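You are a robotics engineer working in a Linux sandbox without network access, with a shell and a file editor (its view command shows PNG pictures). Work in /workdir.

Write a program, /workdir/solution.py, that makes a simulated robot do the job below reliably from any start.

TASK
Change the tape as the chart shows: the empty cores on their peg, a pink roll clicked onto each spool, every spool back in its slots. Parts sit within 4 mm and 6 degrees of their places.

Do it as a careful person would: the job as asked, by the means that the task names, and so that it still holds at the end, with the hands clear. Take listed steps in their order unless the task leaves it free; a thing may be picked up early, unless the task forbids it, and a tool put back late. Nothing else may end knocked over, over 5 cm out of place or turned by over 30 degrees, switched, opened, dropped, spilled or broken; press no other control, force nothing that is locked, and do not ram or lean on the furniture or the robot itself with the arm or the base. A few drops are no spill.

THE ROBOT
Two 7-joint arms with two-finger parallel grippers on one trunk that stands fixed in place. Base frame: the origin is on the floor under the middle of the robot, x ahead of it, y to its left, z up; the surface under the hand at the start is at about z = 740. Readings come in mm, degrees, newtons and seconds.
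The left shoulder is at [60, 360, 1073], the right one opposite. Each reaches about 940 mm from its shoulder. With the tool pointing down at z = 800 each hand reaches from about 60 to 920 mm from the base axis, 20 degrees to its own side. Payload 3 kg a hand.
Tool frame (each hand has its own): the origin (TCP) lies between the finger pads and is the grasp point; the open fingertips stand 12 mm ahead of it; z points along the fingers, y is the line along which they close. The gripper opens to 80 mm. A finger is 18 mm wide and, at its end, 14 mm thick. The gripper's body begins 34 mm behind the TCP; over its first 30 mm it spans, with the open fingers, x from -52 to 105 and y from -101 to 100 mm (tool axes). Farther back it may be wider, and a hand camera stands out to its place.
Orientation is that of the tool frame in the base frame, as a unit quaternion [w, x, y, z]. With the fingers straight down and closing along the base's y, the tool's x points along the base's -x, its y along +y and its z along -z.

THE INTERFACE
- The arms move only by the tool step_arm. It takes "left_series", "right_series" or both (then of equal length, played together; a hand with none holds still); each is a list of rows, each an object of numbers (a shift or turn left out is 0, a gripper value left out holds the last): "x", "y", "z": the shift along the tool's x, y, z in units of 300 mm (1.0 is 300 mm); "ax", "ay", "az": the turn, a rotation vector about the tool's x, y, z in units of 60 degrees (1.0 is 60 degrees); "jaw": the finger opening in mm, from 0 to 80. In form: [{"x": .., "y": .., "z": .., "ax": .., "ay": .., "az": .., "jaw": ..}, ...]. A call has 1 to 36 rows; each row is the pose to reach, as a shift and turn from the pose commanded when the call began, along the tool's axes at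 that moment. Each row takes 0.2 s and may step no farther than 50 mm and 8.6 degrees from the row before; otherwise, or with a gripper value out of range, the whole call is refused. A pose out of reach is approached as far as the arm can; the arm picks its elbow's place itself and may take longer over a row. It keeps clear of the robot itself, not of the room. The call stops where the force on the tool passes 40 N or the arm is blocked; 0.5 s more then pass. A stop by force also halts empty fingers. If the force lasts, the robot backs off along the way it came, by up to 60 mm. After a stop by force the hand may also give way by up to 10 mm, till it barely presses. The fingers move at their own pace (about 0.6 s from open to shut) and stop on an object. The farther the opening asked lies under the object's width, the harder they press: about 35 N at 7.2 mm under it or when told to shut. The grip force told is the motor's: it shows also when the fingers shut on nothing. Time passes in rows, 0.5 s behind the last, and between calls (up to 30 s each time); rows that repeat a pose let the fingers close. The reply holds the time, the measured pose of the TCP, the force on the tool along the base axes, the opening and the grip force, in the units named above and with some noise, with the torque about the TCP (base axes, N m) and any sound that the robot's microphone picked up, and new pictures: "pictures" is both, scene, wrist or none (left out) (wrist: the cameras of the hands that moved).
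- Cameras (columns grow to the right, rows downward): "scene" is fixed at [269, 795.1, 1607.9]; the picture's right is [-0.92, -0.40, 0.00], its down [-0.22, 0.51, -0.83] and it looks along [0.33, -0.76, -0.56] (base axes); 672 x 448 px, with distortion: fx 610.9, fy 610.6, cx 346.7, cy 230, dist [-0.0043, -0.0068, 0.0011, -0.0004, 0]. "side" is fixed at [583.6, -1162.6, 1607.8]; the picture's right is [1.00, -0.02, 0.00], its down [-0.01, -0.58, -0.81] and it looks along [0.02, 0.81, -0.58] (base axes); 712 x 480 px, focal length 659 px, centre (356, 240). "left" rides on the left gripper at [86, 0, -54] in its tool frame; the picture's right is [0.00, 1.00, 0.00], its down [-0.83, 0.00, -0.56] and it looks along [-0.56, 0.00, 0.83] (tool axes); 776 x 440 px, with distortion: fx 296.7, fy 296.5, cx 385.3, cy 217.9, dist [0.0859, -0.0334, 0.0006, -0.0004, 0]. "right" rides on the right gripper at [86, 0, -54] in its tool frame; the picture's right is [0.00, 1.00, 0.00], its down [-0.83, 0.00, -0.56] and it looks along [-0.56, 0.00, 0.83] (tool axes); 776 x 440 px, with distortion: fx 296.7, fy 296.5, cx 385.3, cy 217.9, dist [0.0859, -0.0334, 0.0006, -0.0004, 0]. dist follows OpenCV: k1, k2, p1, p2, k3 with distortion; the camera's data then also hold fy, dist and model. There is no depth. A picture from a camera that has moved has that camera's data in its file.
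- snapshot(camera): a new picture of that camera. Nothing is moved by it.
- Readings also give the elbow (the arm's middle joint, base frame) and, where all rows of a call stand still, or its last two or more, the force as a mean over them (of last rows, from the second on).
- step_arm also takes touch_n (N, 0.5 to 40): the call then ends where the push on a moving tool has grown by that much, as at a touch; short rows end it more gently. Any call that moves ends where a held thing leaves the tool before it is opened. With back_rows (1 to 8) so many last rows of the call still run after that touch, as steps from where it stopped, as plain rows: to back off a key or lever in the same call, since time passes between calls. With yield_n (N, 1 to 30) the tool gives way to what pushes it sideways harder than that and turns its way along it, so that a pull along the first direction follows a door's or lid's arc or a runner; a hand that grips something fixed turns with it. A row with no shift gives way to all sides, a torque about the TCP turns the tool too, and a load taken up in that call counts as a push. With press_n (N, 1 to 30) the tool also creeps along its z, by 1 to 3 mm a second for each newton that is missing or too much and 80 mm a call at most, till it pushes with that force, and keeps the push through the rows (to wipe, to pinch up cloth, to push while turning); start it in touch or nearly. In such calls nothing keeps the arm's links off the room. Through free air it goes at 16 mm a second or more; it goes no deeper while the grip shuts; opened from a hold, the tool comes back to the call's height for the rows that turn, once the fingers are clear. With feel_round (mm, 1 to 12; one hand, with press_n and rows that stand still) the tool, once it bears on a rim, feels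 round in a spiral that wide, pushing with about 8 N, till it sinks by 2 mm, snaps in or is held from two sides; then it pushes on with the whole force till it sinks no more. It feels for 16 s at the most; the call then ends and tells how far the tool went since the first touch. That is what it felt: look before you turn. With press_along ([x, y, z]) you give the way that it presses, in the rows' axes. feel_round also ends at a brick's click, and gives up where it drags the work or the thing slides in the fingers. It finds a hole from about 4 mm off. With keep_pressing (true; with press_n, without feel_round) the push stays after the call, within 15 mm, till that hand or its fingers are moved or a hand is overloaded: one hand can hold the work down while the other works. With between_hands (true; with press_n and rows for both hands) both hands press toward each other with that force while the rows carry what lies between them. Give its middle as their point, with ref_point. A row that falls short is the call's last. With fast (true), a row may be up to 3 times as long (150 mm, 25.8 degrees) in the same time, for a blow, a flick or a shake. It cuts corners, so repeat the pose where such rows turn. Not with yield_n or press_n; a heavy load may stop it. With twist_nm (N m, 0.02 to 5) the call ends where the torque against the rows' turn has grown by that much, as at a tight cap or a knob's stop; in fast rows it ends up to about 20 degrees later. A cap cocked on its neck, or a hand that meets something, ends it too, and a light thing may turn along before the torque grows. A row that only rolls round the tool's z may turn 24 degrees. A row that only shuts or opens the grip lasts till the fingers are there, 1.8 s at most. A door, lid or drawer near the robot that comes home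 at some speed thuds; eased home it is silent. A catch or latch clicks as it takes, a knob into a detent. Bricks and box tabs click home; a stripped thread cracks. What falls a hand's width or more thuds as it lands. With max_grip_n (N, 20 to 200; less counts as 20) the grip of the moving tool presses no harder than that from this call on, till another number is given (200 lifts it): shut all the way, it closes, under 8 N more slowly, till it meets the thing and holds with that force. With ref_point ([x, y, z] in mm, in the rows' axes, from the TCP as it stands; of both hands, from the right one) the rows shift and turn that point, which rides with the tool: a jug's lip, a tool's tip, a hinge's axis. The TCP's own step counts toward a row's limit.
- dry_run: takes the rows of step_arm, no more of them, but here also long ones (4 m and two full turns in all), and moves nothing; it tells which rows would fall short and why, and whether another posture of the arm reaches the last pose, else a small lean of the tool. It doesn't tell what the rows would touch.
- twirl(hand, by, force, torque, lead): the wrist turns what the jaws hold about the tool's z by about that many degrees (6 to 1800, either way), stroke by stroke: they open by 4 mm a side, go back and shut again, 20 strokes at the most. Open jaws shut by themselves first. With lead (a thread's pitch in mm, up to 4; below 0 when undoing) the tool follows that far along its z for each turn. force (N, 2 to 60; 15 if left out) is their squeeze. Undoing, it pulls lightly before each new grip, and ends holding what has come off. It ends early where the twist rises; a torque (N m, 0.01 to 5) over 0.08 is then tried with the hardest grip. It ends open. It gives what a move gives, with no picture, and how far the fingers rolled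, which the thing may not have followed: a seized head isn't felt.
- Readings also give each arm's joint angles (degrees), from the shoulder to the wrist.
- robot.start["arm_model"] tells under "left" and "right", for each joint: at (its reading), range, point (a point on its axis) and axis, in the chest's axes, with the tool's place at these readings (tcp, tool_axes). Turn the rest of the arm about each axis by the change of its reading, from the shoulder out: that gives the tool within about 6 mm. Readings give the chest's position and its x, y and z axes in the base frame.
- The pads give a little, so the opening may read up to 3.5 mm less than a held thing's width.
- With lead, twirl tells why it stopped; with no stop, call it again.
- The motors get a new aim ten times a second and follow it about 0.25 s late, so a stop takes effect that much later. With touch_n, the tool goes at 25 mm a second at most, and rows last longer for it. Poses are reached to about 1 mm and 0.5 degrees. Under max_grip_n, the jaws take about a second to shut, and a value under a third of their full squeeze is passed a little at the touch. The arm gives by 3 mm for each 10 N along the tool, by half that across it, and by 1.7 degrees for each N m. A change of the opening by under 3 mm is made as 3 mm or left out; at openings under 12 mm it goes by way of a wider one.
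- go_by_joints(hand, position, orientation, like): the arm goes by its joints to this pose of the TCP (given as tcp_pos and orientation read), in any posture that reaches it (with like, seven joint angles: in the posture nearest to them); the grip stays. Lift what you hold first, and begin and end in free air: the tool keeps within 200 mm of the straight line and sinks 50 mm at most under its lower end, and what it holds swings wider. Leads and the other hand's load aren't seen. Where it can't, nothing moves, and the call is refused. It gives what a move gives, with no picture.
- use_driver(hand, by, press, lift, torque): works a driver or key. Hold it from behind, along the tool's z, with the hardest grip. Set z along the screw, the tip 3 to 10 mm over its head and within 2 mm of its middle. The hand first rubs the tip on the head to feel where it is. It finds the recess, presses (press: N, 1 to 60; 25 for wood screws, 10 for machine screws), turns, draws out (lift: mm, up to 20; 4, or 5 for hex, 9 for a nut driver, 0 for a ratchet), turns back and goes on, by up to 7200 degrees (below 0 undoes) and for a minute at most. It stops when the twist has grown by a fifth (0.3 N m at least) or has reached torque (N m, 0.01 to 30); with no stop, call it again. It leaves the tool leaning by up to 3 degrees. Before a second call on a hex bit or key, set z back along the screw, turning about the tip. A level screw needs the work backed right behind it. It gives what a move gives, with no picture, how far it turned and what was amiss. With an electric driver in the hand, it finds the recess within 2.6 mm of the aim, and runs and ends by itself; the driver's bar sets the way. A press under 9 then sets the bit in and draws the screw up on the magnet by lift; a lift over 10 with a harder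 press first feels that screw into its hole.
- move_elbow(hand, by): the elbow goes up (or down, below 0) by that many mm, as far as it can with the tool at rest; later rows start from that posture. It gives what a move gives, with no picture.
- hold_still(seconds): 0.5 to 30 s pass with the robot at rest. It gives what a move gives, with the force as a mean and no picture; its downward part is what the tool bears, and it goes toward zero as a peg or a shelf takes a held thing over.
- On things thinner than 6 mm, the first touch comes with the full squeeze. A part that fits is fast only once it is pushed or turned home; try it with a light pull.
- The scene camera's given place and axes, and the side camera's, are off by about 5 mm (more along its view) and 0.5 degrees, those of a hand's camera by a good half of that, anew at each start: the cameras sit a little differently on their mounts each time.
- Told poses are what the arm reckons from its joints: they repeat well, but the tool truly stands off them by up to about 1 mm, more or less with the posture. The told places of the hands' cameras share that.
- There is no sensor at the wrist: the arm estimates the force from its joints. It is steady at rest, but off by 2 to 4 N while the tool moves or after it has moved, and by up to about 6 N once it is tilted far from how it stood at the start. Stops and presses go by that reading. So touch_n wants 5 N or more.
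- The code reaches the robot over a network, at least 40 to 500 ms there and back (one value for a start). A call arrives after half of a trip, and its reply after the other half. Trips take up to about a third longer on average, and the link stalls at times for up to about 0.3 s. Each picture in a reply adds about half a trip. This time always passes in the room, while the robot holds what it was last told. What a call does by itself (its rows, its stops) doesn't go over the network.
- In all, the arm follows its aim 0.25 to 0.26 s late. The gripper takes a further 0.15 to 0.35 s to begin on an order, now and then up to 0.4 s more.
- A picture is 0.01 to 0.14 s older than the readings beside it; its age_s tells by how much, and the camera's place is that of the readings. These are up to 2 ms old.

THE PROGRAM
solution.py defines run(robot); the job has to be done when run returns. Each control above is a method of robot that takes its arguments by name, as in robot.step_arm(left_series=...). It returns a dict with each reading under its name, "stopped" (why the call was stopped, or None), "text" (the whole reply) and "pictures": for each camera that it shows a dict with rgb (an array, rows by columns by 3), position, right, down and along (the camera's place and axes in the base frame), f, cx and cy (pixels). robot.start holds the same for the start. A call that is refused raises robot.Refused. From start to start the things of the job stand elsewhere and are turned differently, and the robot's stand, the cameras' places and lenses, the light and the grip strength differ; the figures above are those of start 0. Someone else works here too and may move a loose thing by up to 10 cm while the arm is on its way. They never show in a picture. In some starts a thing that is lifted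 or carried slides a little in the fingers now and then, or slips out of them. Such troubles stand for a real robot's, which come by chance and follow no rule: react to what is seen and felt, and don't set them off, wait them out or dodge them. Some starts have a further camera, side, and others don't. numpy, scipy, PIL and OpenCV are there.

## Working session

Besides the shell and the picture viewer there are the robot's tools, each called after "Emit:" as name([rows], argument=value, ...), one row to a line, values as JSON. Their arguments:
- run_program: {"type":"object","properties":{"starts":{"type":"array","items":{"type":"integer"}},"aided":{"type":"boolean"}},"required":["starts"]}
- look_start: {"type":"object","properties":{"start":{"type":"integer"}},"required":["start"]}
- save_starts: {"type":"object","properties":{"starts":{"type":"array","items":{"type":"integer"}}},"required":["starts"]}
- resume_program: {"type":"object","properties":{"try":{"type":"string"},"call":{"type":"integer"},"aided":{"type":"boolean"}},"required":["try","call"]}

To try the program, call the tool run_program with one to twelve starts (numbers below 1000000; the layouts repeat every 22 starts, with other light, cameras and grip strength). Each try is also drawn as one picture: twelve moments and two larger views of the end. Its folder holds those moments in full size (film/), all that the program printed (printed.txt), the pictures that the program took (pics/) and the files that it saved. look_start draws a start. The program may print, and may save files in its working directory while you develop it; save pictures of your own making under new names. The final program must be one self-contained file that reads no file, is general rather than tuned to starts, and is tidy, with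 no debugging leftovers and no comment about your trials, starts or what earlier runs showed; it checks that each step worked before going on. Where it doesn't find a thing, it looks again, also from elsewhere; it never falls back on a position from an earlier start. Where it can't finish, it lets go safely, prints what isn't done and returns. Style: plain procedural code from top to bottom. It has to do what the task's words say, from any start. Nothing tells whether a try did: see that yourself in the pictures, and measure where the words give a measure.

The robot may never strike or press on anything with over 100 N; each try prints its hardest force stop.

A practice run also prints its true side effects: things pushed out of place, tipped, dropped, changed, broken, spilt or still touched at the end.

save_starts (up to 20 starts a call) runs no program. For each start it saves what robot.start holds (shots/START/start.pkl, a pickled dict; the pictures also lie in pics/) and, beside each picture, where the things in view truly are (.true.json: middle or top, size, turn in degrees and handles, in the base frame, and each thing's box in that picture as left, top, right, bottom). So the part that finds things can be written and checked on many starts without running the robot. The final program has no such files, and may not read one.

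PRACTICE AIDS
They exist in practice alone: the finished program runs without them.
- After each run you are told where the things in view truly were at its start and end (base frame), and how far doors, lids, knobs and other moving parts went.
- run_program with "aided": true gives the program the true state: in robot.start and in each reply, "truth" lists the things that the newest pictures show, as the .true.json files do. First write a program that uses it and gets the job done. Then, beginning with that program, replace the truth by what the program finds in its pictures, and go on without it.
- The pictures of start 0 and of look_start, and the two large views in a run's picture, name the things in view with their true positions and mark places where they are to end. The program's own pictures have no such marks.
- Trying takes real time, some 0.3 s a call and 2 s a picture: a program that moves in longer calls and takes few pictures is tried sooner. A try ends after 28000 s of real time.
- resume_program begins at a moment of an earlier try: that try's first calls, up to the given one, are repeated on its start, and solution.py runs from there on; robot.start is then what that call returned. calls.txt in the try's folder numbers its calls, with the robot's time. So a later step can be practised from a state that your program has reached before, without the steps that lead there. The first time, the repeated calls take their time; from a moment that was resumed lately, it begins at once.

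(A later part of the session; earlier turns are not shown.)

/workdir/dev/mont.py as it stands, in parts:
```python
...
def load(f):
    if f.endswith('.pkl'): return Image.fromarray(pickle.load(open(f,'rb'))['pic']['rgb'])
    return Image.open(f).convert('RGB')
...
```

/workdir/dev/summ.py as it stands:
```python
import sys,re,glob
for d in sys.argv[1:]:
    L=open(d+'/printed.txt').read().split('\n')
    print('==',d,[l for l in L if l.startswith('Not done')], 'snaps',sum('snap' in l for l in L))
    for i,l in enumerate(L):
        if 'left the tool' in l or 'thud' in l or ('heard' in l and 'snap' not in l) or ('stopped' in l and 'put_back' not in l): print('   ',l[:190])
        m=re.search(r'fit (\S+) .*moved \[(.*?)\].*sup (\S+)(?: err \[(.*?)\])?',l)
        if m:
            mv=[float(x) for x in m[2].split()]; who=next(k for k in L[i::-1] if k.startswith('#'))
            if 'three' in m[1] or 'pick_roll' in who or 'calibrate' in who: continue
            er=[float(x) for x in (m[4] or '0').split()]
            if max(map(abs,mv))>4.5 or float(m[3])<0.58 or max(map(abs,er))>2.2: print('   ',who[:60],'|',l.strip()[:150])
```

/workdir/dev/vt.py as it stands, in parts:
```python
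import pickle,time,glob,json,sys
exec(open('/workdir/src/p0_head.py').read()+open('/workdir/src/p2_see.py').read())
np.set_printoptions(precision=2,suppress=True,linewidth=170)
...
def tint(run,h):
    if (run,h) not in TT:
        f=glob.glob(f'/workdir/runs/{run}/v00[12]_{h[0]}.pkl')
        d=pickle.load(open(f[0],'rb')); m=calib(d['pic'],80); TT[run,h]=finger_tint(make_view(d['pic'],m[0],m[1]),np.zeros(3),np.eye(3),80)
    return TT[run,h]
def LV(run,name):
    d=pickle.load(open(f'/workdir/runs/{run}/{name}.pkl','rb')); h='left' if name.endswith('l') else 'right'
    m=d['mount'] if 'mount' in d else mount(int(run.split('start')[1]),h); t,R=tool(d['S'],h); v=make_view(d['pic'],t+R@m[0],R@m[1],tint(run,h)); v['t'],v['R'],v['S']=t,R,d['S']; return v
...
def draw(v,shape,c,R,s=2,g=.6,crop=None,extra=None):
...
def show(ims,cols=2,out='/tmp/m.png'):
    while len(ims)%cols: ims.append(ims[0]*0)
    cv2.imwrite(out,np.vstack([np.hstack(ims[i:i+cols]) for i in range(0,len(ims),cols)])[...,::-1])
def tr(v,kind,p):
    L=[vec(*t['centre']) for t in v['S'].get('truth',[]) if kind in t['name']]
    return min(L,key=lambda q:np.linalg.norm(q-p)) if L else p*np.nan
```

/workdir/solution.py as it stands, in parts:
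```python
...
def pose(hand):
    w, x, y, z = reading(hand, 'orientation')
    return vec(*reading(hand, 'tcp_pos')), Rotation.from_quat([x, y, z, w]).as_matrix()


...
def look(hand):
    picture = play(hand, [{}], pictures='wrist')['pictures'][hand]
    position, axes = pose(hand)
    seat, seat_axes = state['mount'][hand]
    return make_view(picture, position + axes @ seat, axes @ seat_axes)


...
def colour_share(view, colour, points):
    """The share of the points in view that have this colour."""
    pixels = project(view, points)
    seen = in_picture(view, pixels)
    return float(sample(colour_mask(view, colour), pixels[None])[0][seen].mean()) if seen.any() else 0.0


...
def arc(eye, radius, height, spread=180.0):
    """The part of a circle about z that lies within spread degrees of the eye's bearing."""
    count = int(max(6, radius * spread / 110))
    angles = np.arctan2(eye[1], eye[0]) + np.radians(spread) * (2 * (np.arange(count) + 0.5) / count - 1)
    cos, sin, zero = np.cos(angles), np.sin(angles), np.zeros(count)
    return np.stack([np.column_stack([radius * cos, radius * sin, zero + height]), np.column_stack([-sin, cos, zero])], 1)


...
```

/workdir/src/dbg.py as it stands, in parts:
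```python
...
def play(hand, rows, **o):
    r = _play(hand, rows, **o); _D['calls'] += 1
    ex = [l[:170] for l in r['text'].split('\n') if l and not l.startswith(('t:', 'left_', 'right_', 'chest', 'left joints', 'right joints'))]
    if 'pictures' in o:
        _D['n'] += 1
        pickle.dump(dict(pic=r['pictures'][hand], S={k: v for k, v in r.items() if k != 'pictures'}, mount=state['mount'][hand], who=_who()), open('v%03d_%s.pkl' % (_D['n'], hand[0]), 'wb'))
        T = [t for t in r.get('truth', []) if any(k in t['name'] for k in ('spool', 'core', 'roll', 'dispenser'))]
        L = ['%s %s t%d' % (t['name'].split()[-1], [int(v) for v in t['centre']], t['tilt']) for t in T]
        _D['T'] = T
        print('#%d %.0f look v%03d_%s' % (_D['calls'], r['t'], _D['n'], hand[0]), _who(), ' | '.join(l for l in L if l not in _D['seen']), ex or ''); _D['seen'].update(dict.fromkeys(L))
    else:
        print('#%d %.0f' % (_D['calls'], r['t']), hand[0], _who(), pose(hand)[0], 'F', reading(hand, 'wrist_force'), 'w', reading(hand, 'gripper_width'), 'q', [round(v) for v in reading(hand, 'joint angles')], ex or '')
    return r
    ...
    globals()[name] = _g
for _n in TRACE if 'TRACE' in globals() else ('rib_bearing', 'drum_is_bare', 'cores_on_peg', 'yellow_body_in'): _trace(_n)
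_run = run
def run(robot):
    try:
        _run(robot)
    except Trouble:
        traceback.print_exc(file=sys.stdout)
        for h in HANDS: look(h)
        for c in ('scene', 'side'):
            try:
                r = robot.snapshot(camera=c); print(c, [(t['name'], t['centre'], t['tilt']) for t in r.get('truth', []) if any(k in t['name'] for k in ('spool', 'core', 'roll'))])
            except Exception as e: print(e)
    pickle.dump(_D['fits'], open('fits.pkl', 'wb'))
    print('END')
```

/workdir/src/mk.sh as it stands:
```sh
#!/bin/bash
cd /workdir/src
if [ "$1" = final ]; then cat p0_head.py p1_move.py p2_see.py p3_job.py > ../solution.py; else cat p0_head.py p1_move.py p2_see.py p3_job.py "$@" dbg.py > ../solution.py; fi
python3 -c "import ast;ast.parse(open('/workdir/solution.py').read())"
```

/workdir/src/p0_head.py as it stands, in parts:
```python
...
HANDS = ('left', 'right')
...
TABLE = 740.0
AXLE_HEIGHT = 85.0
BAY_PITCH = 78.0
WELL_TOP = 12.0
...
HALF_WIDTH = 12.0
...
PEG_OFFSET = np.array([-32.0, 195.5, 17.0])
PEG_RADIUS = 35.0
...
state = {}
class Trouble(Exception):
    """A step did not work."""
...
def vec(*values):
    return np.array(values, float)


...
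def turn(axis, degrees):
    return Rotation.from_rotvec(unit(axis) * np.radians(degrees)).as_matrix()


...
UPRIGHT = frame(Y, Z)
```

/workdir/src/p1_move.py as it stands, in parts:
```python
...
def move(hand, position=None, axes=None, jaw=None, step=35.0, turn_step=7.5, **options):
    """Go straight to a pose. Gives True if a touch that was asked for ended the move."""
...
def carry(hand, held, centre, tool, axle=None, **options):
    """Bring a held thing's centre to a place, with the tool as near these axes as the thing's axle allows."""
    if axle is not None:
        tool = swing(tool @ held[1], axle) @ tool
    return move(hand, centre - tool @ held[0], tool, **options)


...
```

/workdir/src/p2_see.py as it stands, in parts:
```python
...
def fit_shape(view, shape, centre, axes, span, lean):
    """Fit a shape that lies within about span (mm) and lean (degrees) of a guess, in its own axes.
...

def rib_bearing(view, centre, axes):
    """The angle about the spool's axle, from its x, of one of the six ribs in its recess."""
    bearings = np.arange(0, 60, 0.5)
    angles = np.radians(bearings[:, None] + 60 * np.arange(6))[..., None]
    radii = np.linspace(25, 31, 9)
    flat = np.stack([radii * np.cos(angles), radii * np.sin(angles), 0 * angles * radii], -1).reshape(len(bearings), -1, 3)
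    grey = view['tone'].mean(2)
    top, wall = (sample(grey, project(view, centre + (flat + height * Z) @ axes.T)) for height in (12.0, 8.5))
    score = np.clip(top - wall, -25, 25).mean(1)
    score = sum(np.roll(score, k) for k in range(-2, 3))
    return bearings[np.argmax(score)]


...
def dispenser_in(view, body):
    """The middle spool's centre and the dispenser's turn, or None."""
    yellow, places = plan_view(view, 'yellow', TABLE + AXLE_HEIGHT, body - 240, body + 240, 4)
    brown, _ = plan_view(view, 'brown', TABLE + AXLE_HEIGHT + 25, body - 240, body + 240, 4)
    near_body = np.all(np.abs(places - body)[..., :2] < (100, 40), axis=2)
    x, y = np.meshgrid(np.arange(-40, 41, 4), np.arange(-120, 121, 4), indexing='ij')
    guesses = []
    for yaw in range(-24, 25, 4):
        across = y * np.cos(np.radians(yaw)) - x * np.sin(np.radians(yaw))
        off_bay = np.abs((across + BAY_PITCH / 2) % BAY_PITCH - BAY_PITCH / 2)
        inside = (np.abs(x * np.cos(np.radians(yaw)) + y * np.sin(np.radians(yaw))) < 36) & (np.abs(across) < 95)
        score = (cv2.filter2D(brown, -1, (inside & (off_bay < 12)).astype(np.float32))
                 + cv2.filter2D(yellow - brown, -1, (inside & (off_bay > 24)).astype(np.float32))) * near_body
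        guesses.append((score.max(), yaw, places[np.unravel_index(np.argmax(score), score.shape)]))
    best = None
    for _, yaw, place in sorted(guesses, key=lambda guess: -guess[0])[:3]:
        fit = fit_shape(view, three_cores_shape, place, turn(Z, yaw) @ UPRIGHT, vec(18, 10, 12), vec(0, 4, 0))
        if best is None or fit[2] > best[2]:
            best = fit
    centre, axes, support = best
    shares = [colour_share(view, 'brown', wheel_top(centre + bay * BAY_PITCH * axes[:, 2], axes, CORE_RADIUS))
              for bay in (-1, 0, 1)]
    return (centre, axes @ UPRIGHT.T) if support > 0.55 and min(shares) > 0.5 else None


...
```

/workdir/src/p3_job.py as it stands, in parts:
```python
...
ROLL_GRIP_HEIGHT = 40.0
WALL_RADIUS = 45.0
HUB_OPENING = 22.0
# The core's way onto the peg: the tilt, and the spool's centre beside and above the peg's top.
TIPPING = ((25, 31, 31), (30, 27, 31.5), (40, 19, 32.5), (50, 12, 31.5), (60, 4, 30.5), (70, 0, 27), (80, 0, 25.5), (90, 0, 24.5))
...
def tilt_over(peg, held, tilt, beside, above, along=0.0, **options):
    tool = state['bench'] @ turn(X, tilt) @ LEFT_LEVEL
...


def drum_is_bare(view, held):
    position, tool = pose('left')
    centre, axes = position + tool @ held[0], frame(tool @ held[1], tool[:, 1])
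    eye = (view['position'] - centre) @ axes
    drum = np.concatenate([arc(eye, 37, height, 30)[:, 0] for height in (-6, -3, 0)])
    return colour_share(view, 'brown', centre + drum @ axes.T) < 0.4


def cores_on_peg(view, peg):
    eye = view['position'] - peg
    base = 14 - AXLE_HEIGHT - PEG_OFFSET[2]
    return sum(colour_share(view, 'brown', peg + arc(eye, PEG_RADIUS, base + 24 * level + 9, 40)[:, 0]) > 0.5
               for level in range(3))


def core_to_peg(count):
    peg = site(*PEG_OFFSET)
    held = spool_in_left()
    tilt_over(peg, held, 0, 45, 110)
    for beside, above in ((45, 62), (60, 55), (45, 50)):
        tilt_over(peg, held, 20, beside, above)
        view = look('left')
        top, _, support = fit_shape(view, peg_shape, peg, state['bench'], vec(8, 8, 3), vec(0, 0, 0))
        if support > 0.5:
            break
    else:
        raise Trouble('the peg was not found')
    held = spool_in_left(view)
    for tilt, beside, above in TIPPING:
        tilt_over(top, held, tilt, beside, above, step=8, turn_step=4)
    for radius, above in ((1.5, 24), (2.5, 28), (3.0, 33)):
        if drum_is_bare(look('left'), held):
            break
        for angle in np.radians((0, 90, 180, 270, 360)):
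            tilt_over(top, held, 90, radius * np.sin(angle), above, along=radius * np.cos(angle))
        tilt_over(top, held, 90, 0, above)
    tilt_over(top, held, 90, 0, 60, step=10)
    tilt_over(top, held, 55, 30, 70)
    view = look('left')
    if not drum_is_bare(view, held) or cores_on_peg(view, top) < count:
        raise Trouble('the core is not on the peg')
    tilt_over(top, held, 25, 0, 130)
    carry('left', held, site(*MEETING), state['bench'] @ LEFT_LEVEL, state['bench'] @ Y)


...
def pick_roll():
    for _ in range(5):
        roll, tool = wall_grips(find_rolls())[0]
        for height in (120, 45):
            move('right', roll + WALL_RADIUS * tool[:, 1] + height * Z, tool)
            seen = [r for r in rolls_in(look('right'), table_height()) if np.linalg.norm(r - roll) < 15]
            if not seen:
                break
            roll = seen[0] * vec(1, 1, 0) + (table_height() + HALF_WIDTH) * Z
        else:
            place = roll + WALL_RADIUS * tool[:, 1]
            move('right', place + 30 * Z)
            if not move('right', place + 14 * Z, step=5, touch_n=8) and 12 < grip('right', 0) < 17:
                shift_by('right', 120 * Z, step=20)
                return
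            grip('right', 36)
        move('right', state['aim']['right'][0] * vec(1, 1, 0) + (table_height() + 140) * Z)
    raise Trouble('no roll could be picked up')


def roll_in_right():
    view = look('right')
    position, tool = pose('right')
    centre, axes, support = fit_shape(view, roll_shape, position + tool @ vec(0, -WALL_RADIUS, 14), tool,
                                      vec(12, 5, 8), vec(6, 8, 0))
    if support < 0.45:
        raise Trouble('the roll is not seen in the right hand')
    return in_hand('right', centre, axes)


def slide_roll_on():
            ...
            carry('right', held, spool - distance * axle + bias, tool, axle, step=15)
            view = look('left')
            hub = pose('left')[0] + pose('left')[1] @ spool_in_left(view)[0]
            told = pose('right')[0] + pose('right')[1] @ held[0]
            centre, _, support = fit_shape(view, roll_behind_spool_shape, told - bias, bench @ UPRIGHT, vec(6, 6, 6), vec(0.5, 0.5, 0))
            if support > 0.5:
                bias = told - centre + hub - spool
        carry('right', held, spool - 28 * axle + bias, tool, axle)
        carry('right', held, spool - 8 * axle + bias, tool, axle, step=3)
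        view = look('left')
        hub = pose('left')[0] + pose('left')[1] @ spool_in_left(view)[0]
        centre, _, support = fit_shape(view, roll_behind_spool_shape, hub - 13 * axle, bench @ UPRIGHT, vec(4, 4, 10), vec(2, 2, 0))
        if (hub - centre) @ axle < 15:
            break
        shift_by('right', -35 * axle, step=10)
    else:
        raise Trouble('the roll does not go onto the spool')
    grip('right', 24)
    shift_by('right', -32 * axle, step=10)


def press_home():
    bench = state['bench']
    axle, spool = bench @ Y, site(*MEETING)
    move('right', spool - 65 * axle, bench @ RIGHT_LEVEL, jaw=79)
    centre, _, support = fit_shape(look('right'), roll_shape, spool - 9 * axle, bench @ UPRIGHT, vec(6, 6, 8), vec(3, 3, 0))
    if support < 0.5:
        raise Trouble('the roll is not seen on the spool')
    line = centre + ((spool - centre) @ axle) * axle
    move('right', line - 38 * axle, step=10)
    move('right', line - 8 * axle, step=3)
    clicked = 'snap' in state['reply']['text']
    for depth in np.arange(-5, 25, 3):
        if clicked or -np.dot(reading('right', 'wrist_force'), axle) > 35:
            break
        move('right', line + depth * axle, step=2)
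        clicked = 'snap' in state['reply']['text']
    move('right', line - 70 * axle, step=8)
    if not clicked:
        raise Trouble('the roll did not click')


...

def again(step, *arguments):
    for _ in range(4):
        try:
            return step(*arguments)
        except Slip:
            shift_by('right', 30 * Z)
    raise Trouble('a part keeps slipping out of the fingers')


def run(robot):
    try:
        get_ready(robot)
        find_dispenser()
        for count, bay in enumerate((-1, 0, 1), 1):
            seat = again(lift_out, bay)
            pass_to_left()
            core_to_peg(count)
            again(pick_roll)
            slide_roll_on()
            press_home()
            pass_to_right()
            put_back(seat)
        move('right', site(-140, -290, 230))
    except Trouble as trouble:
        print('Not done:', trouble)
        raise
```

```bash
cd /workdir; python3 - <<'E'
p='src/p3_job.py'; s=open(p).read()
s=s.replace("drum @ axes.T) < 0.4","drum @ axes.T) < 0.6")
a=s.index("def cores_on_peg"); b=s.index("def core_to_peg")
s=s[:a]+'''def stack_is_whole(view, peg, count):
    """Whether the peg bears so many cores, with none caught on its tip."""
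    eye = view['position'] - peg
    base = BOARD - AXLE_HEIGHT - PEG_OFFSET[2]
    levels = [arc(eye, PEG_RADIUS, base + 2 * HALF_WIDTH * level + 9, 40)[:, 0] for level in range(count)]
    round_tip = np.concatenate([arc(eye, 33, height)[:, 0] for height in (0, 4)])
    return (min(colour_share(view, 'brown', peg + level) for level in levels) > 0.6
            and colour_share(view, 'brown', peg + round_tip) < 0.2)


def settle_core(peg, held, count):
    """See that the core has gone down the peg. One that hangs askew is nudged level with the spool."""
    for depth in (22, 18, 26, None):
        tilt_over(peg, held, 55, 30, 70)
        view = look('left')
        if not drum_is_bare(view, held):
            raise Trouble('the core does not come off its spool')
        if stack_is_whole(view, peg, count):
            return
        if depth is None:
            raise Trouble('the core does not lie on the peg')
        tilt_over(peg, held, 90, 100, 45)
        tilt_over(peg, held, 90, 100, -depth, step=12)
        tilt_over(peg, held, 90, 77, -depth, step=3, touch_n=8)
        tilt_over(peg, held, 90, 100, -depth, step=12)
        tilt_over(peg, held, 90, 100, 45)


'''+s[b:]
a=s.index("    tilt_over(top, held, 55, 30, 70)\n    view"); b=s.index("    tilt_over(top, held, 25, 0, 130)")
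s=s[:a]+"    settle_core(top, held, count)\n"+s[b:]
open(p,'w').write(s)
p='src/p0_head.py'; s=open(p).read()
s=s.replace("AXLE_HEIGHT = 85.0\n","BOARD = 14.0\nAXLE_HEIGHT = 85.0\n"); open(p,'w').write(s)
p='src/dbg.py'; s=open(p).read()
s=s.replace("_D = {","_LOG = open('log.txt', 'w'); _print = print\ndef print(*a, **k):\n    _print(*a, file=_LOG, flush=True)\n    if a and str(a[0]).startswith(('Not done', '!')): _print(*a)\n_D = {")
s=s.replace("traceback.print_exc(file=sys.stdout)","print(traceback.format_exc())").replace("'cores_on_peg'","'stack_is_whole'")
s=s.replace("mount=state['mount'][hand], who","mount=state['mount'][hand], state={k: v for k, v in state.items() if k not in ('robot', 'reply')}, who")
open(p,'w').write(s)
s=open('dev/summ.py').read()
s=s.replace("L=open(d+'/printed.txt')","L=open(d+('/log.txt' if glob.glob(d+'/log.txt') else '/printed.txt'))"); open('dev/summ.py','w').write(s)
E
cat > dev/res.py <<'E'
# usage: res.py run 'python statements'  -> builds solution.py that resumes with that run's calibration
from vt import *
import os
run=sys.argv[1]; D=f'/workdir/runs/{run}'
M={h:pickle.load(open(sorted(glob.glob(f'{D}/v*_{h[0]}.pkl'))[-1],'rb')) for h in HANDS}
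last=pickle.load(open(sorted(glob.glob(f'{D}/v*.pkl'))[-1],'rb'))
if 'state' in last: st=last['state']; o,b,T=st['origin'],st['bench'],st['tint']
else:
    f=max([f for f in pickle.load(open(D+'/fits.pkl','rb')) if f['shape']=='three_cores_shape'],key=lambda f:f['r'][2]); o,b=f['r'][0],f['r'][1]@UPRIGHT.T; T={h:tint(run,h) for h in HANDS}
A=lambda a:'np.array(%r)'%np.asarray(a).tolist()
s='\ndef run(robot):\n    state.update(robot=robot, reply=robot.start, aim={}, origin=%s, bench=%s,\n        mount={%s}, tint={%s})\n'%(A(o),A(b),','.join('%r:(%s,%s)'%(h,A(M[h]['mount'][0]),A(M[h]['mount'][1])) for h in HANDS),','.join('%r:%s'%(h,A(T[h])) for h in HANDS))
s+='    for h in HANDS: state["aim"][h]=pose(h)\n'+''.join('    '+l+'\n' for l in sys.argv[2].split('\n'))
open('/tmp/res_part.py','w').write(s); os.system('/workdir/src/mk.sh /tmp/res_part.py')
E
cd dev; python3 res.py 014_start8 'settle_core(vec(675.7,196,842.5), spool_in_left(), 3)'; tail -5 /tmp/res_part.py | cut -c1-200
```

```text
def run(robot):
    state.update(robot=robot, reply=robot.start, aim={}, origin=np.array([708.286540251338, 0.15850707513809115, 824.6008045027614]), bench=np.array([[0.9999998835718528, -0.0004825518428169026, 0.0],
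        mount={'left':(np.array([83.24387771539789, 2.234885846573392, -50.84346139370813]),np.array([[-0.002681837472842473, -0.826635841366701, -0.5628406545491684], [0.9999877878712675, -0.00462320
    for h in HANDS: state["aim"][h]=pose(h)
    settle_core(vec(675.7,196,842.5), spool_in_left(), 3)
```

Emit:
resume_program(try="014_start8", call=208, aided=true)

```text
start 8: the program ran to its end; ended at 316 s after 10 calls; force stops 0; side effects: td hub0 is still touched; picture: runs/015_start8/film.png
truly, at the start (base frame, mm): tape spool middle [708.0, 78.0, 825.0], turned 155.0 degrees; empty core middle [708.0, 78.0, 824.0], turned 108.0 degrees; tape spool middle [708.0, 0.0, 825.0], turned 155.0 degrees; empty core middle [708.0, 0.0, 824.0], turned 108.0 degrees; tape spool middle [708.0, -78.0, 825.0], turned 156.0 degrees; empty core middle [708.0, -78.0, 824.0], turned 108.0 degrees; pink tape roll middle [612.0, -204.0, 752.0], turned -91.0 degrees; pink tape roll middle [739.0, -237.0, 752.0], turned -89.0 degrees; pink tape roll middle [587.0, -370.0, 752.0], turned 177.0 degrees; wide tape dispenser middle [676.0, 61.0, 797.0], turned -90.0 degrees; coupler ring middle [656.0, 360.0, 748.0], turned -90.0 degrees; gold icing tip middle [756.0, 375.0, 767.0], turned -90.0 degrees; coupler ring middle [656.0, 420.0, 748.0], turned -90.0 degrees; silver icing tip middle [756.0, 425.0, 767.0], turned -90.0 degrees; tape chart middle [925.0, -80.0, 873.0], turned -87.0 degrees; nozzle stand middle [756.0, 425.0, 751.0], turned -90.0 degrees
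truly, at the end (base frame, mm): tape spool middle [676.0, 225.0, 913.0], turned 90.0 degrees; empty core middle [677.0, 192.0, 814.0], turned 87.0 degrees; tape spool middle [707.0, -1.0, 825.0], turned 0.0 degrees; empty core middle [675.0, 198.0, 790.0], turned 83.0 degrees; tape spool middle [708.0, -79.0, 825.0], turned 0.0 degrees; empty core middle [674.0, 195.0, 766.0], turned 103.0 degrees; pink tape roll middle [707.0, -1.0, 825.0], turned 180.0 degrees; pink tape roll middle [739.0, -237.0, 752.0], turned -89.0 degrees; pink tape roll middle [708.0, -79.0, 825.0], turned 180.0 degrees; coupler ring middle [656.0, 360.0, 748.0], turned -90.0 degrees; wide tape dispenser middle [676.0, 62.0, 797.0], turned -90.0 degrees; coupler ring middle [656.0, 420.0, 748.0], turned -90.0 degrees; tape chart middle [925.0, -80.0, 873.0], turned -87.0 degrees; bucket lid middle [753.0, -706.0, 1038.0], turned 0.0 degrees
```

```bash
cd /workdir; cut -c1-230 runs/015_start8/log.txt; grep -n "pick_roll/\|slide_roll\|press_home" runs/014_start9/printed.txt | head -32 | cut -c1-100
```

```text
#1 303 look v001_l spool_in_left/look spool [676, 196, 902] t180 | core [674, 199, 823] t156 | spool [707, -1, 825] t90 | core [675, 198, 790] t180 | spool [708, -79, 825] t90 | core [674, 195, 766] t180 | roll [707, -1, 825] t90 
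      fit flange_shape [676.  196.1 901.8] moved [0.  0.2 1.3] lean [-0.3 -0. ] sup 0.81 err [ 0.   0.1 -0.2]
#2 305 l tilt_over/carry/move [675.1 234.7 926.5] F [0.3, 2.1, 1.7] w 14.9 q [27, 27, -25, 109, 57, 60, -122] 
#3 306 look v002_l settle_core/look spool [675, 225, 914] t145 
      drum_is_bare -> True
      stack_is_whole -> False
#4 308 l tilt_over/carry/move [675.3 296.2 903.5] F [0.3, 0.2, 0.0] w 14.9 q [42, 30, -39, 111, 26, 48, -101] 
#5 310 l tilt_over/carry/move [675.3 295.7 836.2] F [-0.3, 0.0, 1.3] w 14.9 q [38, 37, -33, 111, 31, 41, -104] 
#6 312 l tilt_over/carry/move [675.8 273.  836.2] F [0.7, 0.2, 0.6] w 14.9 q [41, 38, -34, 110, 31, 42, -102] 
#7 313 l tilt_over/carry/move [675.4 295.5 836.3] F [0.2, -0.5, -0.3] w 14.9 q [39, 37, -34, 111, 31, 41, -104] 
#8 314 l tilt_over/carry/move [675.4 296.  903. ] F [0.1, 0.3, 1.2] w 14.9 q [43, 31, -40, 110, 26, 48, -101] 
#9 315 l tilt_over/carry/move [676.3 234.9 925.9] F [-0.2, 1.7, 0.5] w 14.9 q [26, 27, -24, 109, 56, 60, -122] 
#10 316 look v003_l settle_core/look spool [676, 225, 913] t145 | core [677, 192, 814] t180 
      drum_is_bare -> True
      stack_is_whole -> True
END
64:#45 65 r pick_roll/find_rolls/move [ 567.5 -340.2  999. ] F [-1.7, 2.2, 0.3] w 35.5 q [-1, -2, 3,
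65:#46 65 look v013_r pick_roll/find_rolls/look spool [649, -71, 1000] t90 
69:#47 69 r again/pick_roll/move [ 568.6 -267.6  870.3] F [-2.1, -0.3, 0.6] w 35.5 q [-1, 14, 11, 13
70:#48 70 look v014_r again/pick_roll/look  
73:#49 72 r again/pick_roll/move [ 568.  -267.2  796.1] F [0.3, 0.2, 1.6] w 35.5 q [1, 25, 8, 133, -
74:#50 72 look v015_r again/pick_roll/look  
76:#51 74 r again/pick_roll/move [ 568.5 -267.3  782. ] F [-1.4, 0.0, 2.7] w 35.5 q [1, 27, 8, 133, 
77:#52 75 r again/pick_roll/move [ 568.7 -266.5  766. ] F [-2.4, 1.4, 1.4] w 35.5 q [2, 29, 7, 132, 
78:#53 76 r again/pick_roll/grip [ 568.7 -266.6  766. ] F [-2.7, 1.1, 0.9] w 14.5 q [2, 29, 7, 132, 
79:#54 78 r pick_roll/shift_by/move [ 568.4 -267.   885.3] F [-1.3, 2.4, -0.8] w 14.5 q [-2, 12, 12,
80:#55 81 r slide_roll_on/move [ 650.7 -259.9 1044.8] F [-1.2, 2.5, -0.2] w 14.5 q [-15, 13, 14, 112
81:#56 83 r slide_roll_on/move [ 650.4 -159.7 1043.9] F [-0.4, 2.6, 0.9] w 14.5 q [-19, 25, 21, 112,
82:#57 84 look v016_l slide_roll_on/spool_in_left/look spool [649, -70, 1000] t90 | roll [650, -146,
84:#58 85 l slide_roll_on/carry/move [649.3 -55.5 998.7] F [3.7, 0.1, 1.5] w 14.8 q [21, 34, 0, 102,
85:#59 86 look v017_r slide_roll_on/roll_in_right/look  
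87:#60 87 r slide_roll_on/carry/move [ 650.1 -139.5 1044.1] F [-3.3, 0.0, -1.2] w 14.5 q [-17, 25, 2
88:#61 88 look v018_l slide_roll_on/look roll [649, -125, 1000] t90 
91:#62 90 r slide_roll_on/carry/move [ 649.6 -116.6 1043.5] F [-1.6, 2.5, 0.3] w 14.5 q [-16, 25, 23
92:#63 90 look v019_l slide_roll_on/look roll [649, -103, 999] t90 
95:#64 92 r slide_roll_on/carry/move [ 650.1 -112.2 1043.8] F [-1.3, 1.2, 1.1] w 14.5 q [-16, 26, 23
96:#65 94 r slide_roll_on/carry/move [ 650.   -93.  1043.7] F [-2.3, -1.4, 1.2] w 14.5 q [-14, 26, 2
97:#66 94 look v020_l slide_roll_on/look spool [649, -69, 1000] t90 | roll [650, -79, 999] t90 
100:#67 96 r slide_roll_on/grip [ 650.1  -92.6 1043.8] F [-2.6, 0.0, 1.1] w 24.3 q [-14, 26, 24, 112
101:#68 97 r slide_roll_on/shift_by/move [ 650.1 -124.6 1043.5] F [-2.7, 2.7, -0.1] w 24.5 q [-16, 2
102:#69 98 r press_home/move [ 649.7 -134.9 1000.1] F [-2.2, 2.0, 2.6] w 78.5 q [-17, 30, 21, 111, 8
103:#70 99 look v021_r press_home/look spool [649, -70, 1000] t89 | roll [649, -80, 1000] t90 
105:#71 101 r press_home/move [ 649.5 -108.   999.4] F [-1.1, 1.4, -0.5] w 78.5 q [-15, 31, 22, 111,
106:#72 103 r press_home/move [653.  -86.9 998.9] F [-1.1, -13.4, -0.8] w 78.5 q [-13, 32, 23, 110, 
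107:#73 104 r press_home/move [652.8 -85.6 998.6] F [-0.9, -15.9, -0.1] w 78.5 q [-13, 32, 23, 110, 
108:#74 105 r press_home/move [653.6 -83.8 998.6] F [-1.9, -19.7, -0.3] w 78.5 q [-13, 32, 23, 110, 
109:#75 106 r press_home/move [653.3 -82.2 998.1] F [-1.0, -21.8, 1.6] w 78.7 q [-13, 32, 23, 110, 8
110:#76 109 r press_home/move [ 649.7 -139.6  999.2] F [-2.2, 2.0, 0.9] w 78.5 q [-17, 31, 21, 112, 
```

```bash
cd /workdir; python3 - <<'E'
p='src/p3_job.py'; s=open(p).read()
s=s.replace("WALL_RADIUS = 45.0\n","WALL_RADIUS = 45.0\nWALL_GRIP_HEIGHT = 7.0\n")
s=s.replace("place + 14 * Z, step=5","place + WALL_GRIP_HEIGHT * Z, step=5")
s=s.replace("vec(0, -WALL_RADIUS, 14), tool,\n                                      vec(12, 5, 8)","vec(0, -WALL_RADIUS, WALL_GRIP_HEIGHT), tool,\n                                      vec(12, 5, 10)")
s=s.replace('''        carry('right', held, spool - 8 * axle + bias, tool, axle, step=3)
''','''        depth = max(8, 22.5 - held[0][2])
        carry('right', held, spool - depth * axle + bias, tool, axle, step=3)
''')
s=s.replace("hub - 13 * axle, bench @ UPRIGHT, vec(4, 4, 10), vec(2, 2, 0))\n        if (hub - centre) @ axle < 15:","hub - 17 * axle, bench @ UPRIGHT, vec(4, 4, 9), vec(2, 2, 0))\n        if (hub - centre) @ axle < min(depth + 4, 20):")
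s=s.replace("spool - 9 * axle, bench @ UPRIGHT, vec(6, 6, 8), vec(3, 3, 0))","spool - 14 * axle, bench @ UPRIGHT, vec(6, 6, 9), vec(6, 3, 0))")
s=s.replace("    move('right', line - 38 * axle, step=10)\n    move('right', line - 8","    move('right', line - 48 * axle, step=10)\n    move('right', line - 8")
s=s.replace('''def again(step''','''def roll_onto_spool():
    pick_roll()
    slide_roll_on()


def again(step''')
s=s.replace("            again(pick_roll)\n            slide_roll_on()\n","            again(roll_onto_spool)\n")
open(p,'w').write(s)
E
src/mk.sh
```

```text
(no output)
```

Emit:
run_program(starts=[6,7,11], aided=true)

```text
start 6: the program ran to its end; ended at 100 s after 74 calls; force stops 0; side effects: td hub2 is still touched; picture: runs/016_start6/film.png
truly, at the start (base frame, mm): tape spool middle [708.0, 78.0, 825.0], turned 155.0 degrees; empty core middle [708.0, 78.0, 824.0], turned 108.0 degrees; tape spool middle [708.0, 0.0, 825.0], turned 155.0 degrees; empty core middle [708.0, 0.0, 824.0], turned 108.0 degrees; tape spool middle [708.0, -78.0, 825.0], turned 156.0 degrees; empty core middle [708.0, -78.0, 824.0], turned 108.0 degrees; pink tape roll middle [599.0, -308.0, 752.0], turned 122.0 degrees; pink tape roll middle [787.0, -214.0, 752.0], turned -84.0 degrees; pink tape roll middle [775.0, -351.0, 752.0], turned -95.0 degrees; wide tape dispenser middle [676.0, 61.0, 797.0], turned -90.0 degrees; coupler ring middle [656.0, 360.0, 748.0], turned -90.0 degrees
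truly, at the end (base frame, mm): tape spool middle [708.0, 78.0, 825.0], turned 180.0 degrees; empty core middle [708.0, 78.0, 824.0], turned 180.0 degrees; tape spool middle [708.0, 0.0, 825.0], turned 180.0 degrees; empty core middle [708.0, 0.0, 824.0], turned 180.0 degrees; tape spool middle [650.0, -20.0, 1000.0], turned -7.0 degrees; empty core middle [677.0, 197.0, 766.0], turned 82.0 degrees; pink tape roll middle [599.0, -308.0, 752.0], turned 122.0 degrees; pink tape roll middle [787.0, -214.0, 752.0], turned -84.0 degrees; pink tape roll middle [650.0, -32.0, 999.0], turned -179.0 degrees; wide tape dispenser middle [676.0, 61.0, 797.0], turned -90.0 degrees; tape chart middle [965.0, 101.0, 873.0], turned -88.0 degrees; coupler ring middle [656.0, 360.0, 748.0], turned -90.0 degrees
Not done: the roll is not seen on the spool

start 7: the program ran to its end; ended at 98 s after 74 calls; force stops 0; side effects: td hub2 is still touched; picture: runs/016_start7/film.png
truly, at the start (base frame, mm): tape spool middle [708.0, 78.0, 825.0], turned 155.0 degrees; empty core middle [708.0, 78.0, 824.0], turned 108.0 degrees; tape spool middle [708.0, 0.0, 825.0], turned 155.0 degrees; empty core middle [708.0, 0.0, 824.0], turned 108.0 degrees; tape spool middle [708.0, -78.0, 825.0], turned 156.0 degrees; empty core middle [708.0, -78.0, 824.0], turned 108.0 degrees; pink tape roll middle [582.0, -215.0, 752.0], turned -91.0 degrees; pink tape roll middle [828.0, -288.0, 752.0], turned -85.0 degrees; pink tape roll middle [650.0, -360.0, 752.0], turned 73.0 degrees; wide tape dispenser middle [676.0, 61.0, 797.0], turned -90.0 degrees; coupler ring middle [656.0, 360.0, 748.0], turned -90.0 degrees; gold icing tip middle [756.0, 375.0, 767.0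], turned -90.0 degrees; coupler ring middle [656.0, 420.0, 748.0], turned -90.0 degrees; bucket lid middle [753.0, -706.0, 1038.0], turned 0.0 degrees; silver icing tip middle [756.0, 425.0, 767.0], turned -90.0 degrees; coupler ring middle [656.0, 480.0, 748.0], turned -90.0 degrees
truly, at the end (base frame, mm): tape spool middle [708.0, 78.0, 825.0], turned 180.0 degrees; empty core middle [708.0, 78.0, 824.0], turned 180.0 degrees; tape spool middle [708.0, 0.0, 825.0], turned 180.0 degrees; empty core middle [708.0, 0.0, 824.0], turned 180.0 degrees; tape spool middle [649.0, -19.0, 1000.0], turned -141.0 degrees; empty core middle [676.0, 197.0, 766.0], turned 95.0 degrees; pink tape roll middle [649.0, -32.0, 998.0], turned 180.0 degrees; pink tape roll middle [828.0, -288.0, 752.0], turned -85.0 degrees; pink tape roll middle [650.0, -360.0, 752.0], turned 73.0 degrees; wide tape dispenser middle [676.0, 61.0, 797.0], turned -90.0 degrees; tape chart middle [951.0, 85.0, 873.0], turned -90.0 degrees; coupler ring middle [656.0, 360.0, 748.0], turned -90.0 degrees
Not done: the roll is not seen on the spool

start 11: the program ran to its end; ended at 272 s after 165 calls; force stops 0; side effects: td hub1 is still touched; picture: runs/016_start11/film.png
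truly, at the start (base frame, mm): tape spool middle [708.0, 78.0, 825.0], turned 155.0 degrees; empty core middle [708.0, 78.0, 824.0], turned 108.0 degrees; tape spool middle [708.0, 0.0, 825.0], turned 155.0 degrees; empty core middle [708.0, 0.0, 824.0], turned 108.0 degrees; tape spool middle [708.0, -78.0, 825.0], turned 156.0 degrees; empty core middle [708.0, -78.0, 824.0], turned 108.0 degrees; pink tape roll middle [600.0, -210.0, 752.0], turned -95.0 degrees; pink tape roll middle [824.0, -223.0, 752.0], turned -89.0 degrees; pink tape roll middle [711.0, -357.0, 752.0], turned -76.0 degrees; coupler ring middle [656.0, 360.0, 748.0], turned -90.0 degrees; gold icing tip middle [756.0, 375.0, 767.0], turned -90.0 degrees; wide tape dispenser middle [676.0, 61.0, 797.0], turned -90.0 degrees; coupler ring middle [656.0, 420.0, 748.0], turned -90.0 degrees; silver icing tip middle [756.0, 425.0, 767.0], turned -90.0 degrees; nozzle stand middle [756.0, 425.0, 751.0], turned -90.0 degrees; coupler ring middle [656.0, 480.0, 748.0], turned -90.0 degrees
truly, at the end (base frame, mm): tape spool middle [709.0, 78.0, 825.0], turned -180.0 degrees; empty core middle [709.0, 78.0, 824.0], turned 180.0 degrees; tape spool middle [650.0, -20.0, 1001.0], turned 31.0 degrees; empty core middle [675.0, 193.0, 790.0], turned 93.0 degrees; tape spool middle [709.0, -79.0, 825.0], turned 180.0 degrees; empty core middle [675.0, 198.0, 766.0], turned 88.0 degrees; pink tape roll middle [709.0, -79.0, 825.0], turned -180.0 degrees; pink tape roll middle [824.0, -223.0, 752.0], turned -89.0 degrees; pink tape roll middle [650.0, -33.0, 999.0], turned 176.0 degrees; wide tape dispenser middle [676.0, 61.0, 797.0], turned -90.0 degrees; tape chart middle [1006.0, -67.0, 873.0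], turned -88.0 degrees; coupler ring middle [656.0, 360.0, 748.0], turned -90.0 degrees
Not done: the roll is not seen on the spool
```

```bash
cd /workdir; grep -A1 "press_home/look" runs/016*/log.txt | cut -c1-200; sed -n '/#64 /,/#70 /p' runs/016_start6/log.txt | cut -c1-160; cat > dev/fv.py <<'E'
# usage: fv.py run n [n...] : draw recorded fits of picture n (refit with current code)
from vt import *
ims=[]
for a in sys.argv[1:]:
    run,n=a.split('/'); n=int(n)
    name=glob.glob(f'/workdir/runs/{run}/v{n:03d}_*.pkl')[0][-10:-4]; v=LV(run,name)
    for f in pickle.load(open(f'/workdir/runs/{run}/fits.pkl','rb')):
        if f['n']==n and f['shape']!='<lambda>':
            sh=globals()[f['shape']]; r=fit_shape(v,sh,f['c'],f['a'],f['span'],f['lean']); print(a,f['shape'],r[0],r[1][:,2],r[2])
            ims.append(draw(v,sh,r[0],r[1],s=1))
show(ims,2)
E
cd dev; python3 fv.py 016_start6/21 016_start7/21 016_start11/21 016_start6/20
```

```text
runs/016_start11/log.txt:#77 129 look v024_r press_home/look roll [649, -31, 1000] t98 
runs/016_start11/log.txt-      fit roll_shape [ 649.6  -28.3 1000.1] moved [-0.3  5.3 -0.7] lean [-0.4  6.1] sup 0.58 err [0.6 2.7 0.1]
--
runs/016_start11/log.txt:#161 268 look v044_r press_home/look roll [650, -33, 999] t99 
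runs/016_start11/log.txt-      fit roll_shape [652.2 -22.5 997.3] moved [ 2.3 11.1 -3.5] lean [-0.6  3. ] sup 0.39 err [ 2.2 10.5 -1.7]
--
runs/016_start6/log.txt:#70 98 look v021_r press_home/look roll [650, -32, 999] t97 
runs/016_start6/log.txt-      fit roll_shape [653.2 -24.4 997.1] moved [ 3.   9.2 -3.1] lean [0.4 2.5] sup 0.43 err [ 3.2  7.6 -1.9]
--
runs/016_start7/log.txt:#70 96 look v021_r press_home/look roll [649, -32, 998] t100 
runs/016_start7/log.txt-      fit roll_shape [653.1 -22.3 996.1] moved [ 3.4 11.  -3.8] lean [1.  3.4] sup 0.37 err [ 4.1  9.7 -1.9]
#64 90 r slide_roll_on/carry/move [ 649.5  -54.2 1044.5] F [-1.5, 2.5, 0.5] w 14.4 q [-20, 30, 35, 110, 86, 70, -46] 
#65 92 r slide_roll_on/carry/move [ 650.4  -42.4 1044.8] F [-0.8, -0.5, 0.2] w 14.4 q [-19, 30, 36, 109, 87, 69, -46] 
#66 92 look v020_l roll_onto_spool/slide_roll_on/look spool [651, -19, 1000] t90 | roll [651, -35, 1000] t90 
      fit flange_shape [650.6 -18.3 999.9] moved [-0.   1.9  0.2] lean [ 0.1 -0.1] sup 0.78 err [-0.4  0.7 -0.1]
      fit roll_behind_spool_shape [ 650.9  -35.4 1000.4] moved [ 0.4 -0.1  0.5] lean [-0.2 -0.2] sup 0.88 err [-0.1 -0.4  0.4]
#67 94 r roll_onto_spool/slide_roll_on/grip [ 650.4  -42.2 1045.3] F [1.4, 0.0, 1.4] w 24.2 q [-18, 30, 35, 109, 86, 69, -46] 
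#68 95 r slide_roll_on/shift_by/move [ 650.1  -73.1 1044.4] F [-0.4, 3.5, 0.0] w 24.6 q [-21, 29, 34, 110, 85, 72, -46] 
#69 97 r press_home/move [650.6 -84.6 999.7] F [0.0, 3.6, 1.0] w 79.6 q [-21, 34, 33, 110, 84, 72, -50] 
#70 98 look v021_r press_home/look roll [650, -32, 999] t97 
016_start6/21 roll_shape [653.09 -24.55 997.06] [-0.01  1.    0.04] 0.42487046632124353
016_start7/21 roll_shape [653.29 -21.74 995.85] [-0.02  1.    0.05] 0.3641025641025641
016_start11/21 flange_shape [ 649.36  -19.32 1000.62] [ 0.  1. -0.] 0.7627118644067796
016_start11/21 roll_behind_spool_shape [ 649.91  -76.17 1000.91] [0.01 1.   0.  ] 0.9340659340659341
016_start6/20 flange_shape [650.56 -18.32 999.91] [-0.    1.   -0.01] 0.7796610169491526
016_start6/20 roll_behind_spool_shape [ 650.95  -35.37 1000.41] [ 0.  1. -0.] 0.8777777777777778
```

View /tmp/m.png

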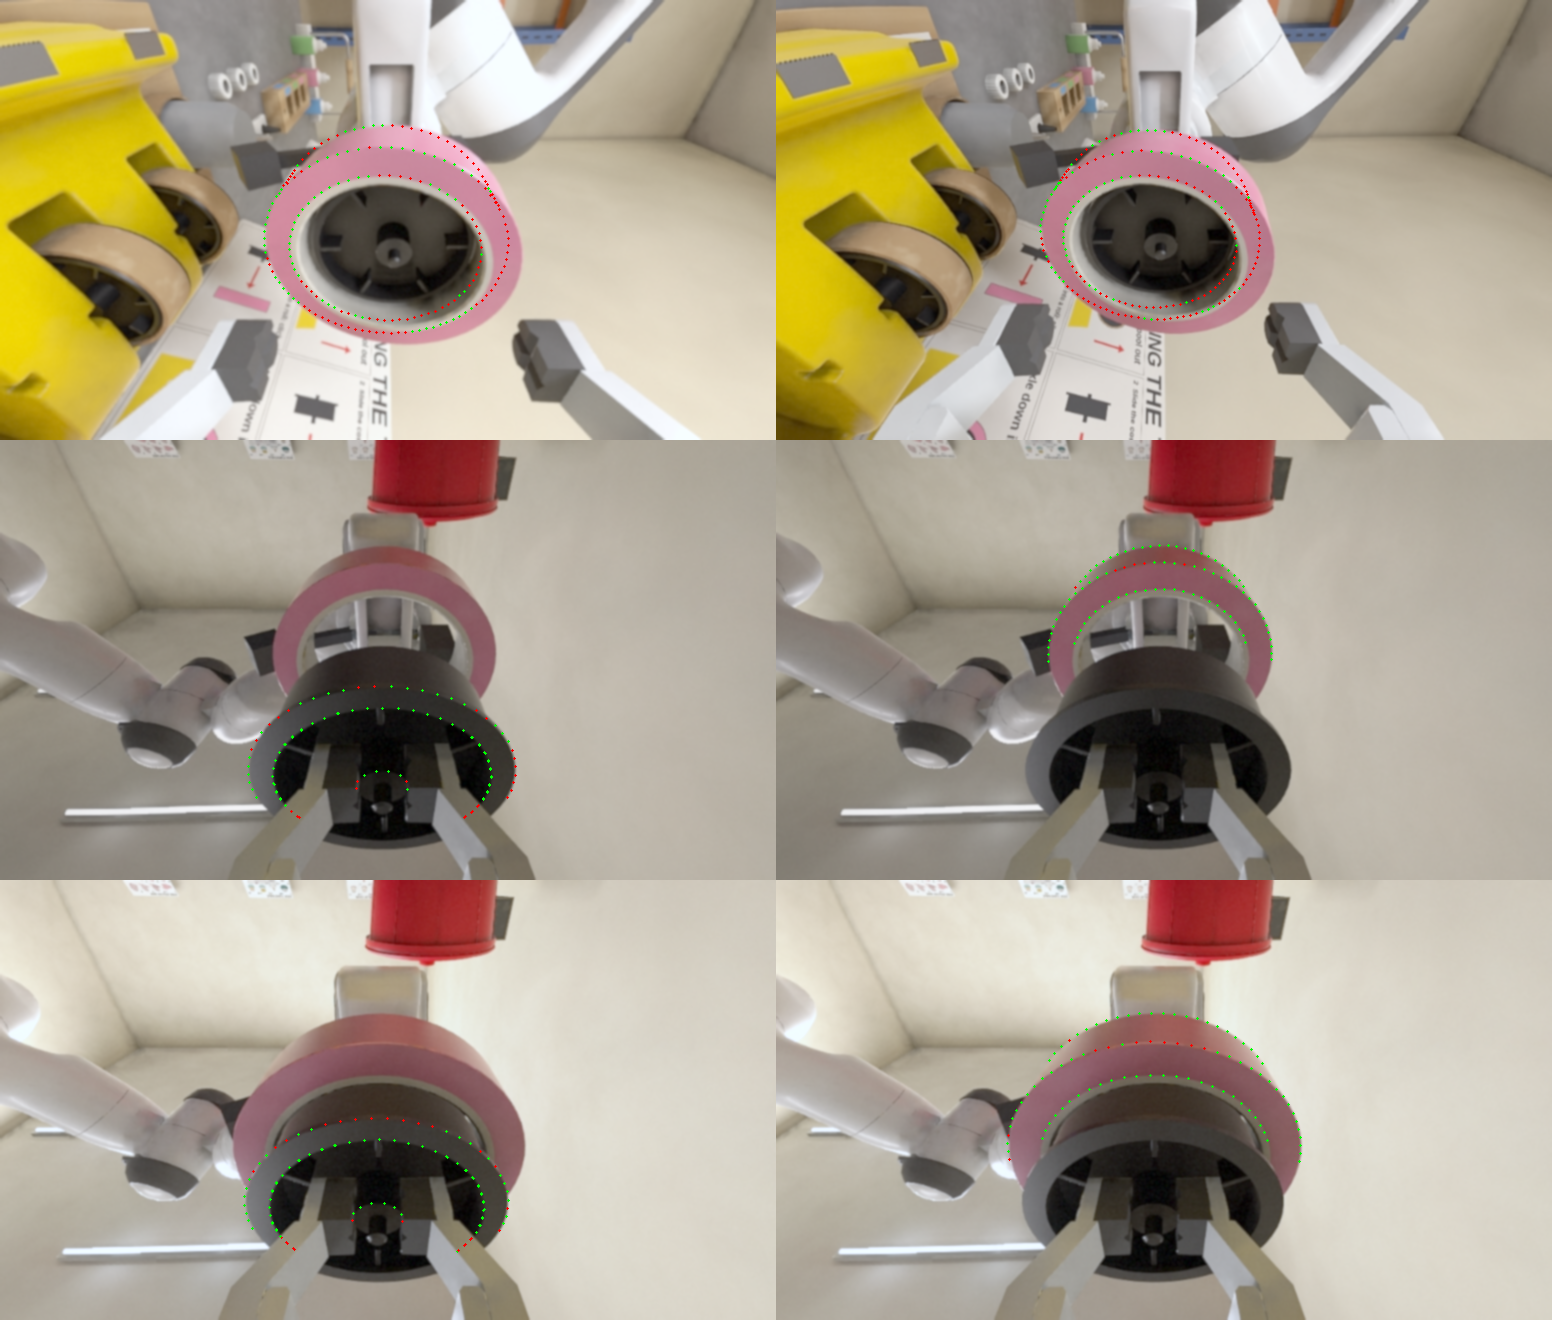

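```bash
cd /workdir; python3 - <<'E'
p='src/p2_see.py'; s=open(p).read()
s=s.replace('''def rib_bearing''','''def best_fit(view, shape, guesses, span, lean):
    """The best of the fits from several guesses, each a centre with axes."""
    return max((fit_shape(view, shape, centre, axes, span, lean) for centre, axes in guesses), key=lambda fit: fit[2])


def rib_bearing''')
a=s.index("    best = None\n"); b=s.index("    shares = [colour_share(view, 'brown', wheel_top")
s=s[:a]+'''    guesses = [(place, turn(Z, yaw) @ UPRIGHT) for _, yaw, place in sorted(guesses, key=lambda guess: -guess[0])[:3]]
    centre, axes, support = best_fit(view, three_cores_shape, guesses, vec(18, 10, 12), vec(0, 4, 0))
'''+s[b:]
open(p,'w').write(s)
p='src/p3_job.py'; s=open(p).read()
s=s.replace("""    centre, _, support = fit_shape(look('right'), roll_shape, spool - 14 * axle, bench @ UPRIGHT, vec(6, 6, 9), vec(6, 3, 0))
""","""    guesses = [(spool - 11 * axle, bench @ turn(X, lean) @ UPRIGHT) for lean in (0, 5, 9)]
    centre, _, support = best_fit(look('right'), roll_shape, guesses, vec(5, 5, 6), vec(3, 2, 0))
""")
open(p,'w').write(s)
E
cat > dev/t6.py <<'E'
from vt import *
import re
for d in sorted(glob.glob('/workdir/runs/016_*')+glob.glob('/workdir/runs/014_start4')):
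    run=d.split('/')[-1]
    for l in open(glob.glob(d+'/log.txt')[0] if glob.glob(d+'/log.txt') else d+'/printed.txt'):
        if 'press_home/look' in l:
            v=LV(run,re.search(r'look (v\d+_r)',l)[1]); g=vec(650,-31,1000)
            for k in (0,5,9):
                c,a,s=fit_shape(v,roll_shape,g,turn(X,k)@UPRIGHT,vec(5,5,6),vec(3,2,0)); print(run,k,c-tr(v,'roll',c),np.degrees(a[:,2])[[0,2]],round(s,2))
E
cd dev; python3 t6.py; ../src/mk.sh
```

```text
014_start4 0 [0.67 0.85 3.26] [-0.01  2.41] 0.92
014_start4 5 [0.68 0.87 3.26] [-0.    2.46] 0.91
014_start4 9 [0.69 0.87 3.25] [0.   2.48] 0.91
014_start4 0 [0.4  1.24 3.13] [0.36 2.29] 0.92
014_start4 5 [0.4  1.23 3.12] [0.35 2.32] 0.91
014_start4 9 [0.4  1.23 3.12] [0.36 2.33] 0.9
014_start4 0 [0.08 0.92 3.41] [0.81 2.97] 0.89
014_start4 5 [0.1  0.94 3.41] [0.82 3.  ] 0.9
014_start4 9 [0.08 0.93 3.42] [0.8  3.02] 0.9
016_start11 0 [0.59 2.72 0.1 ] [0.35 6.06] 0.58
016_start11 5 [0.13 0.93 0.57] [0.76 7.65] 0.94
016_start11 9 [0.12 0.92 0.57] [0.76 7.66] 0.94
016_start11 0 [ 1.98  9.51 -1.47] [0.83 3.48] 0.4
016_start11 5 [-0.49  1.76  0.88] [1.16 9.22] 0.93
016_start11 9 [-0.49  1.76  0.87] [1.16 9.24] 0.93
016_start6 0 [ 2.78  7.17 -1.74] [-1.03  2.81] 0.44
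016_start6 5 [0.85 0.8  0.12] [0.1  7.55] 0.9
016_start6 9 [0.85 0.79 0.12] [0.12 7.57] 0.91
016_start7 0 [ 1.92 -3.38 -0.86] [0.66 2.57] 0.34
016_start7 5 [1.14 0.63 0.7 ] [0.33 9.59] 0.89
016_start7 9 [1.13 0.63 0.7 ] [0.34 9.6 ] 0.89
```

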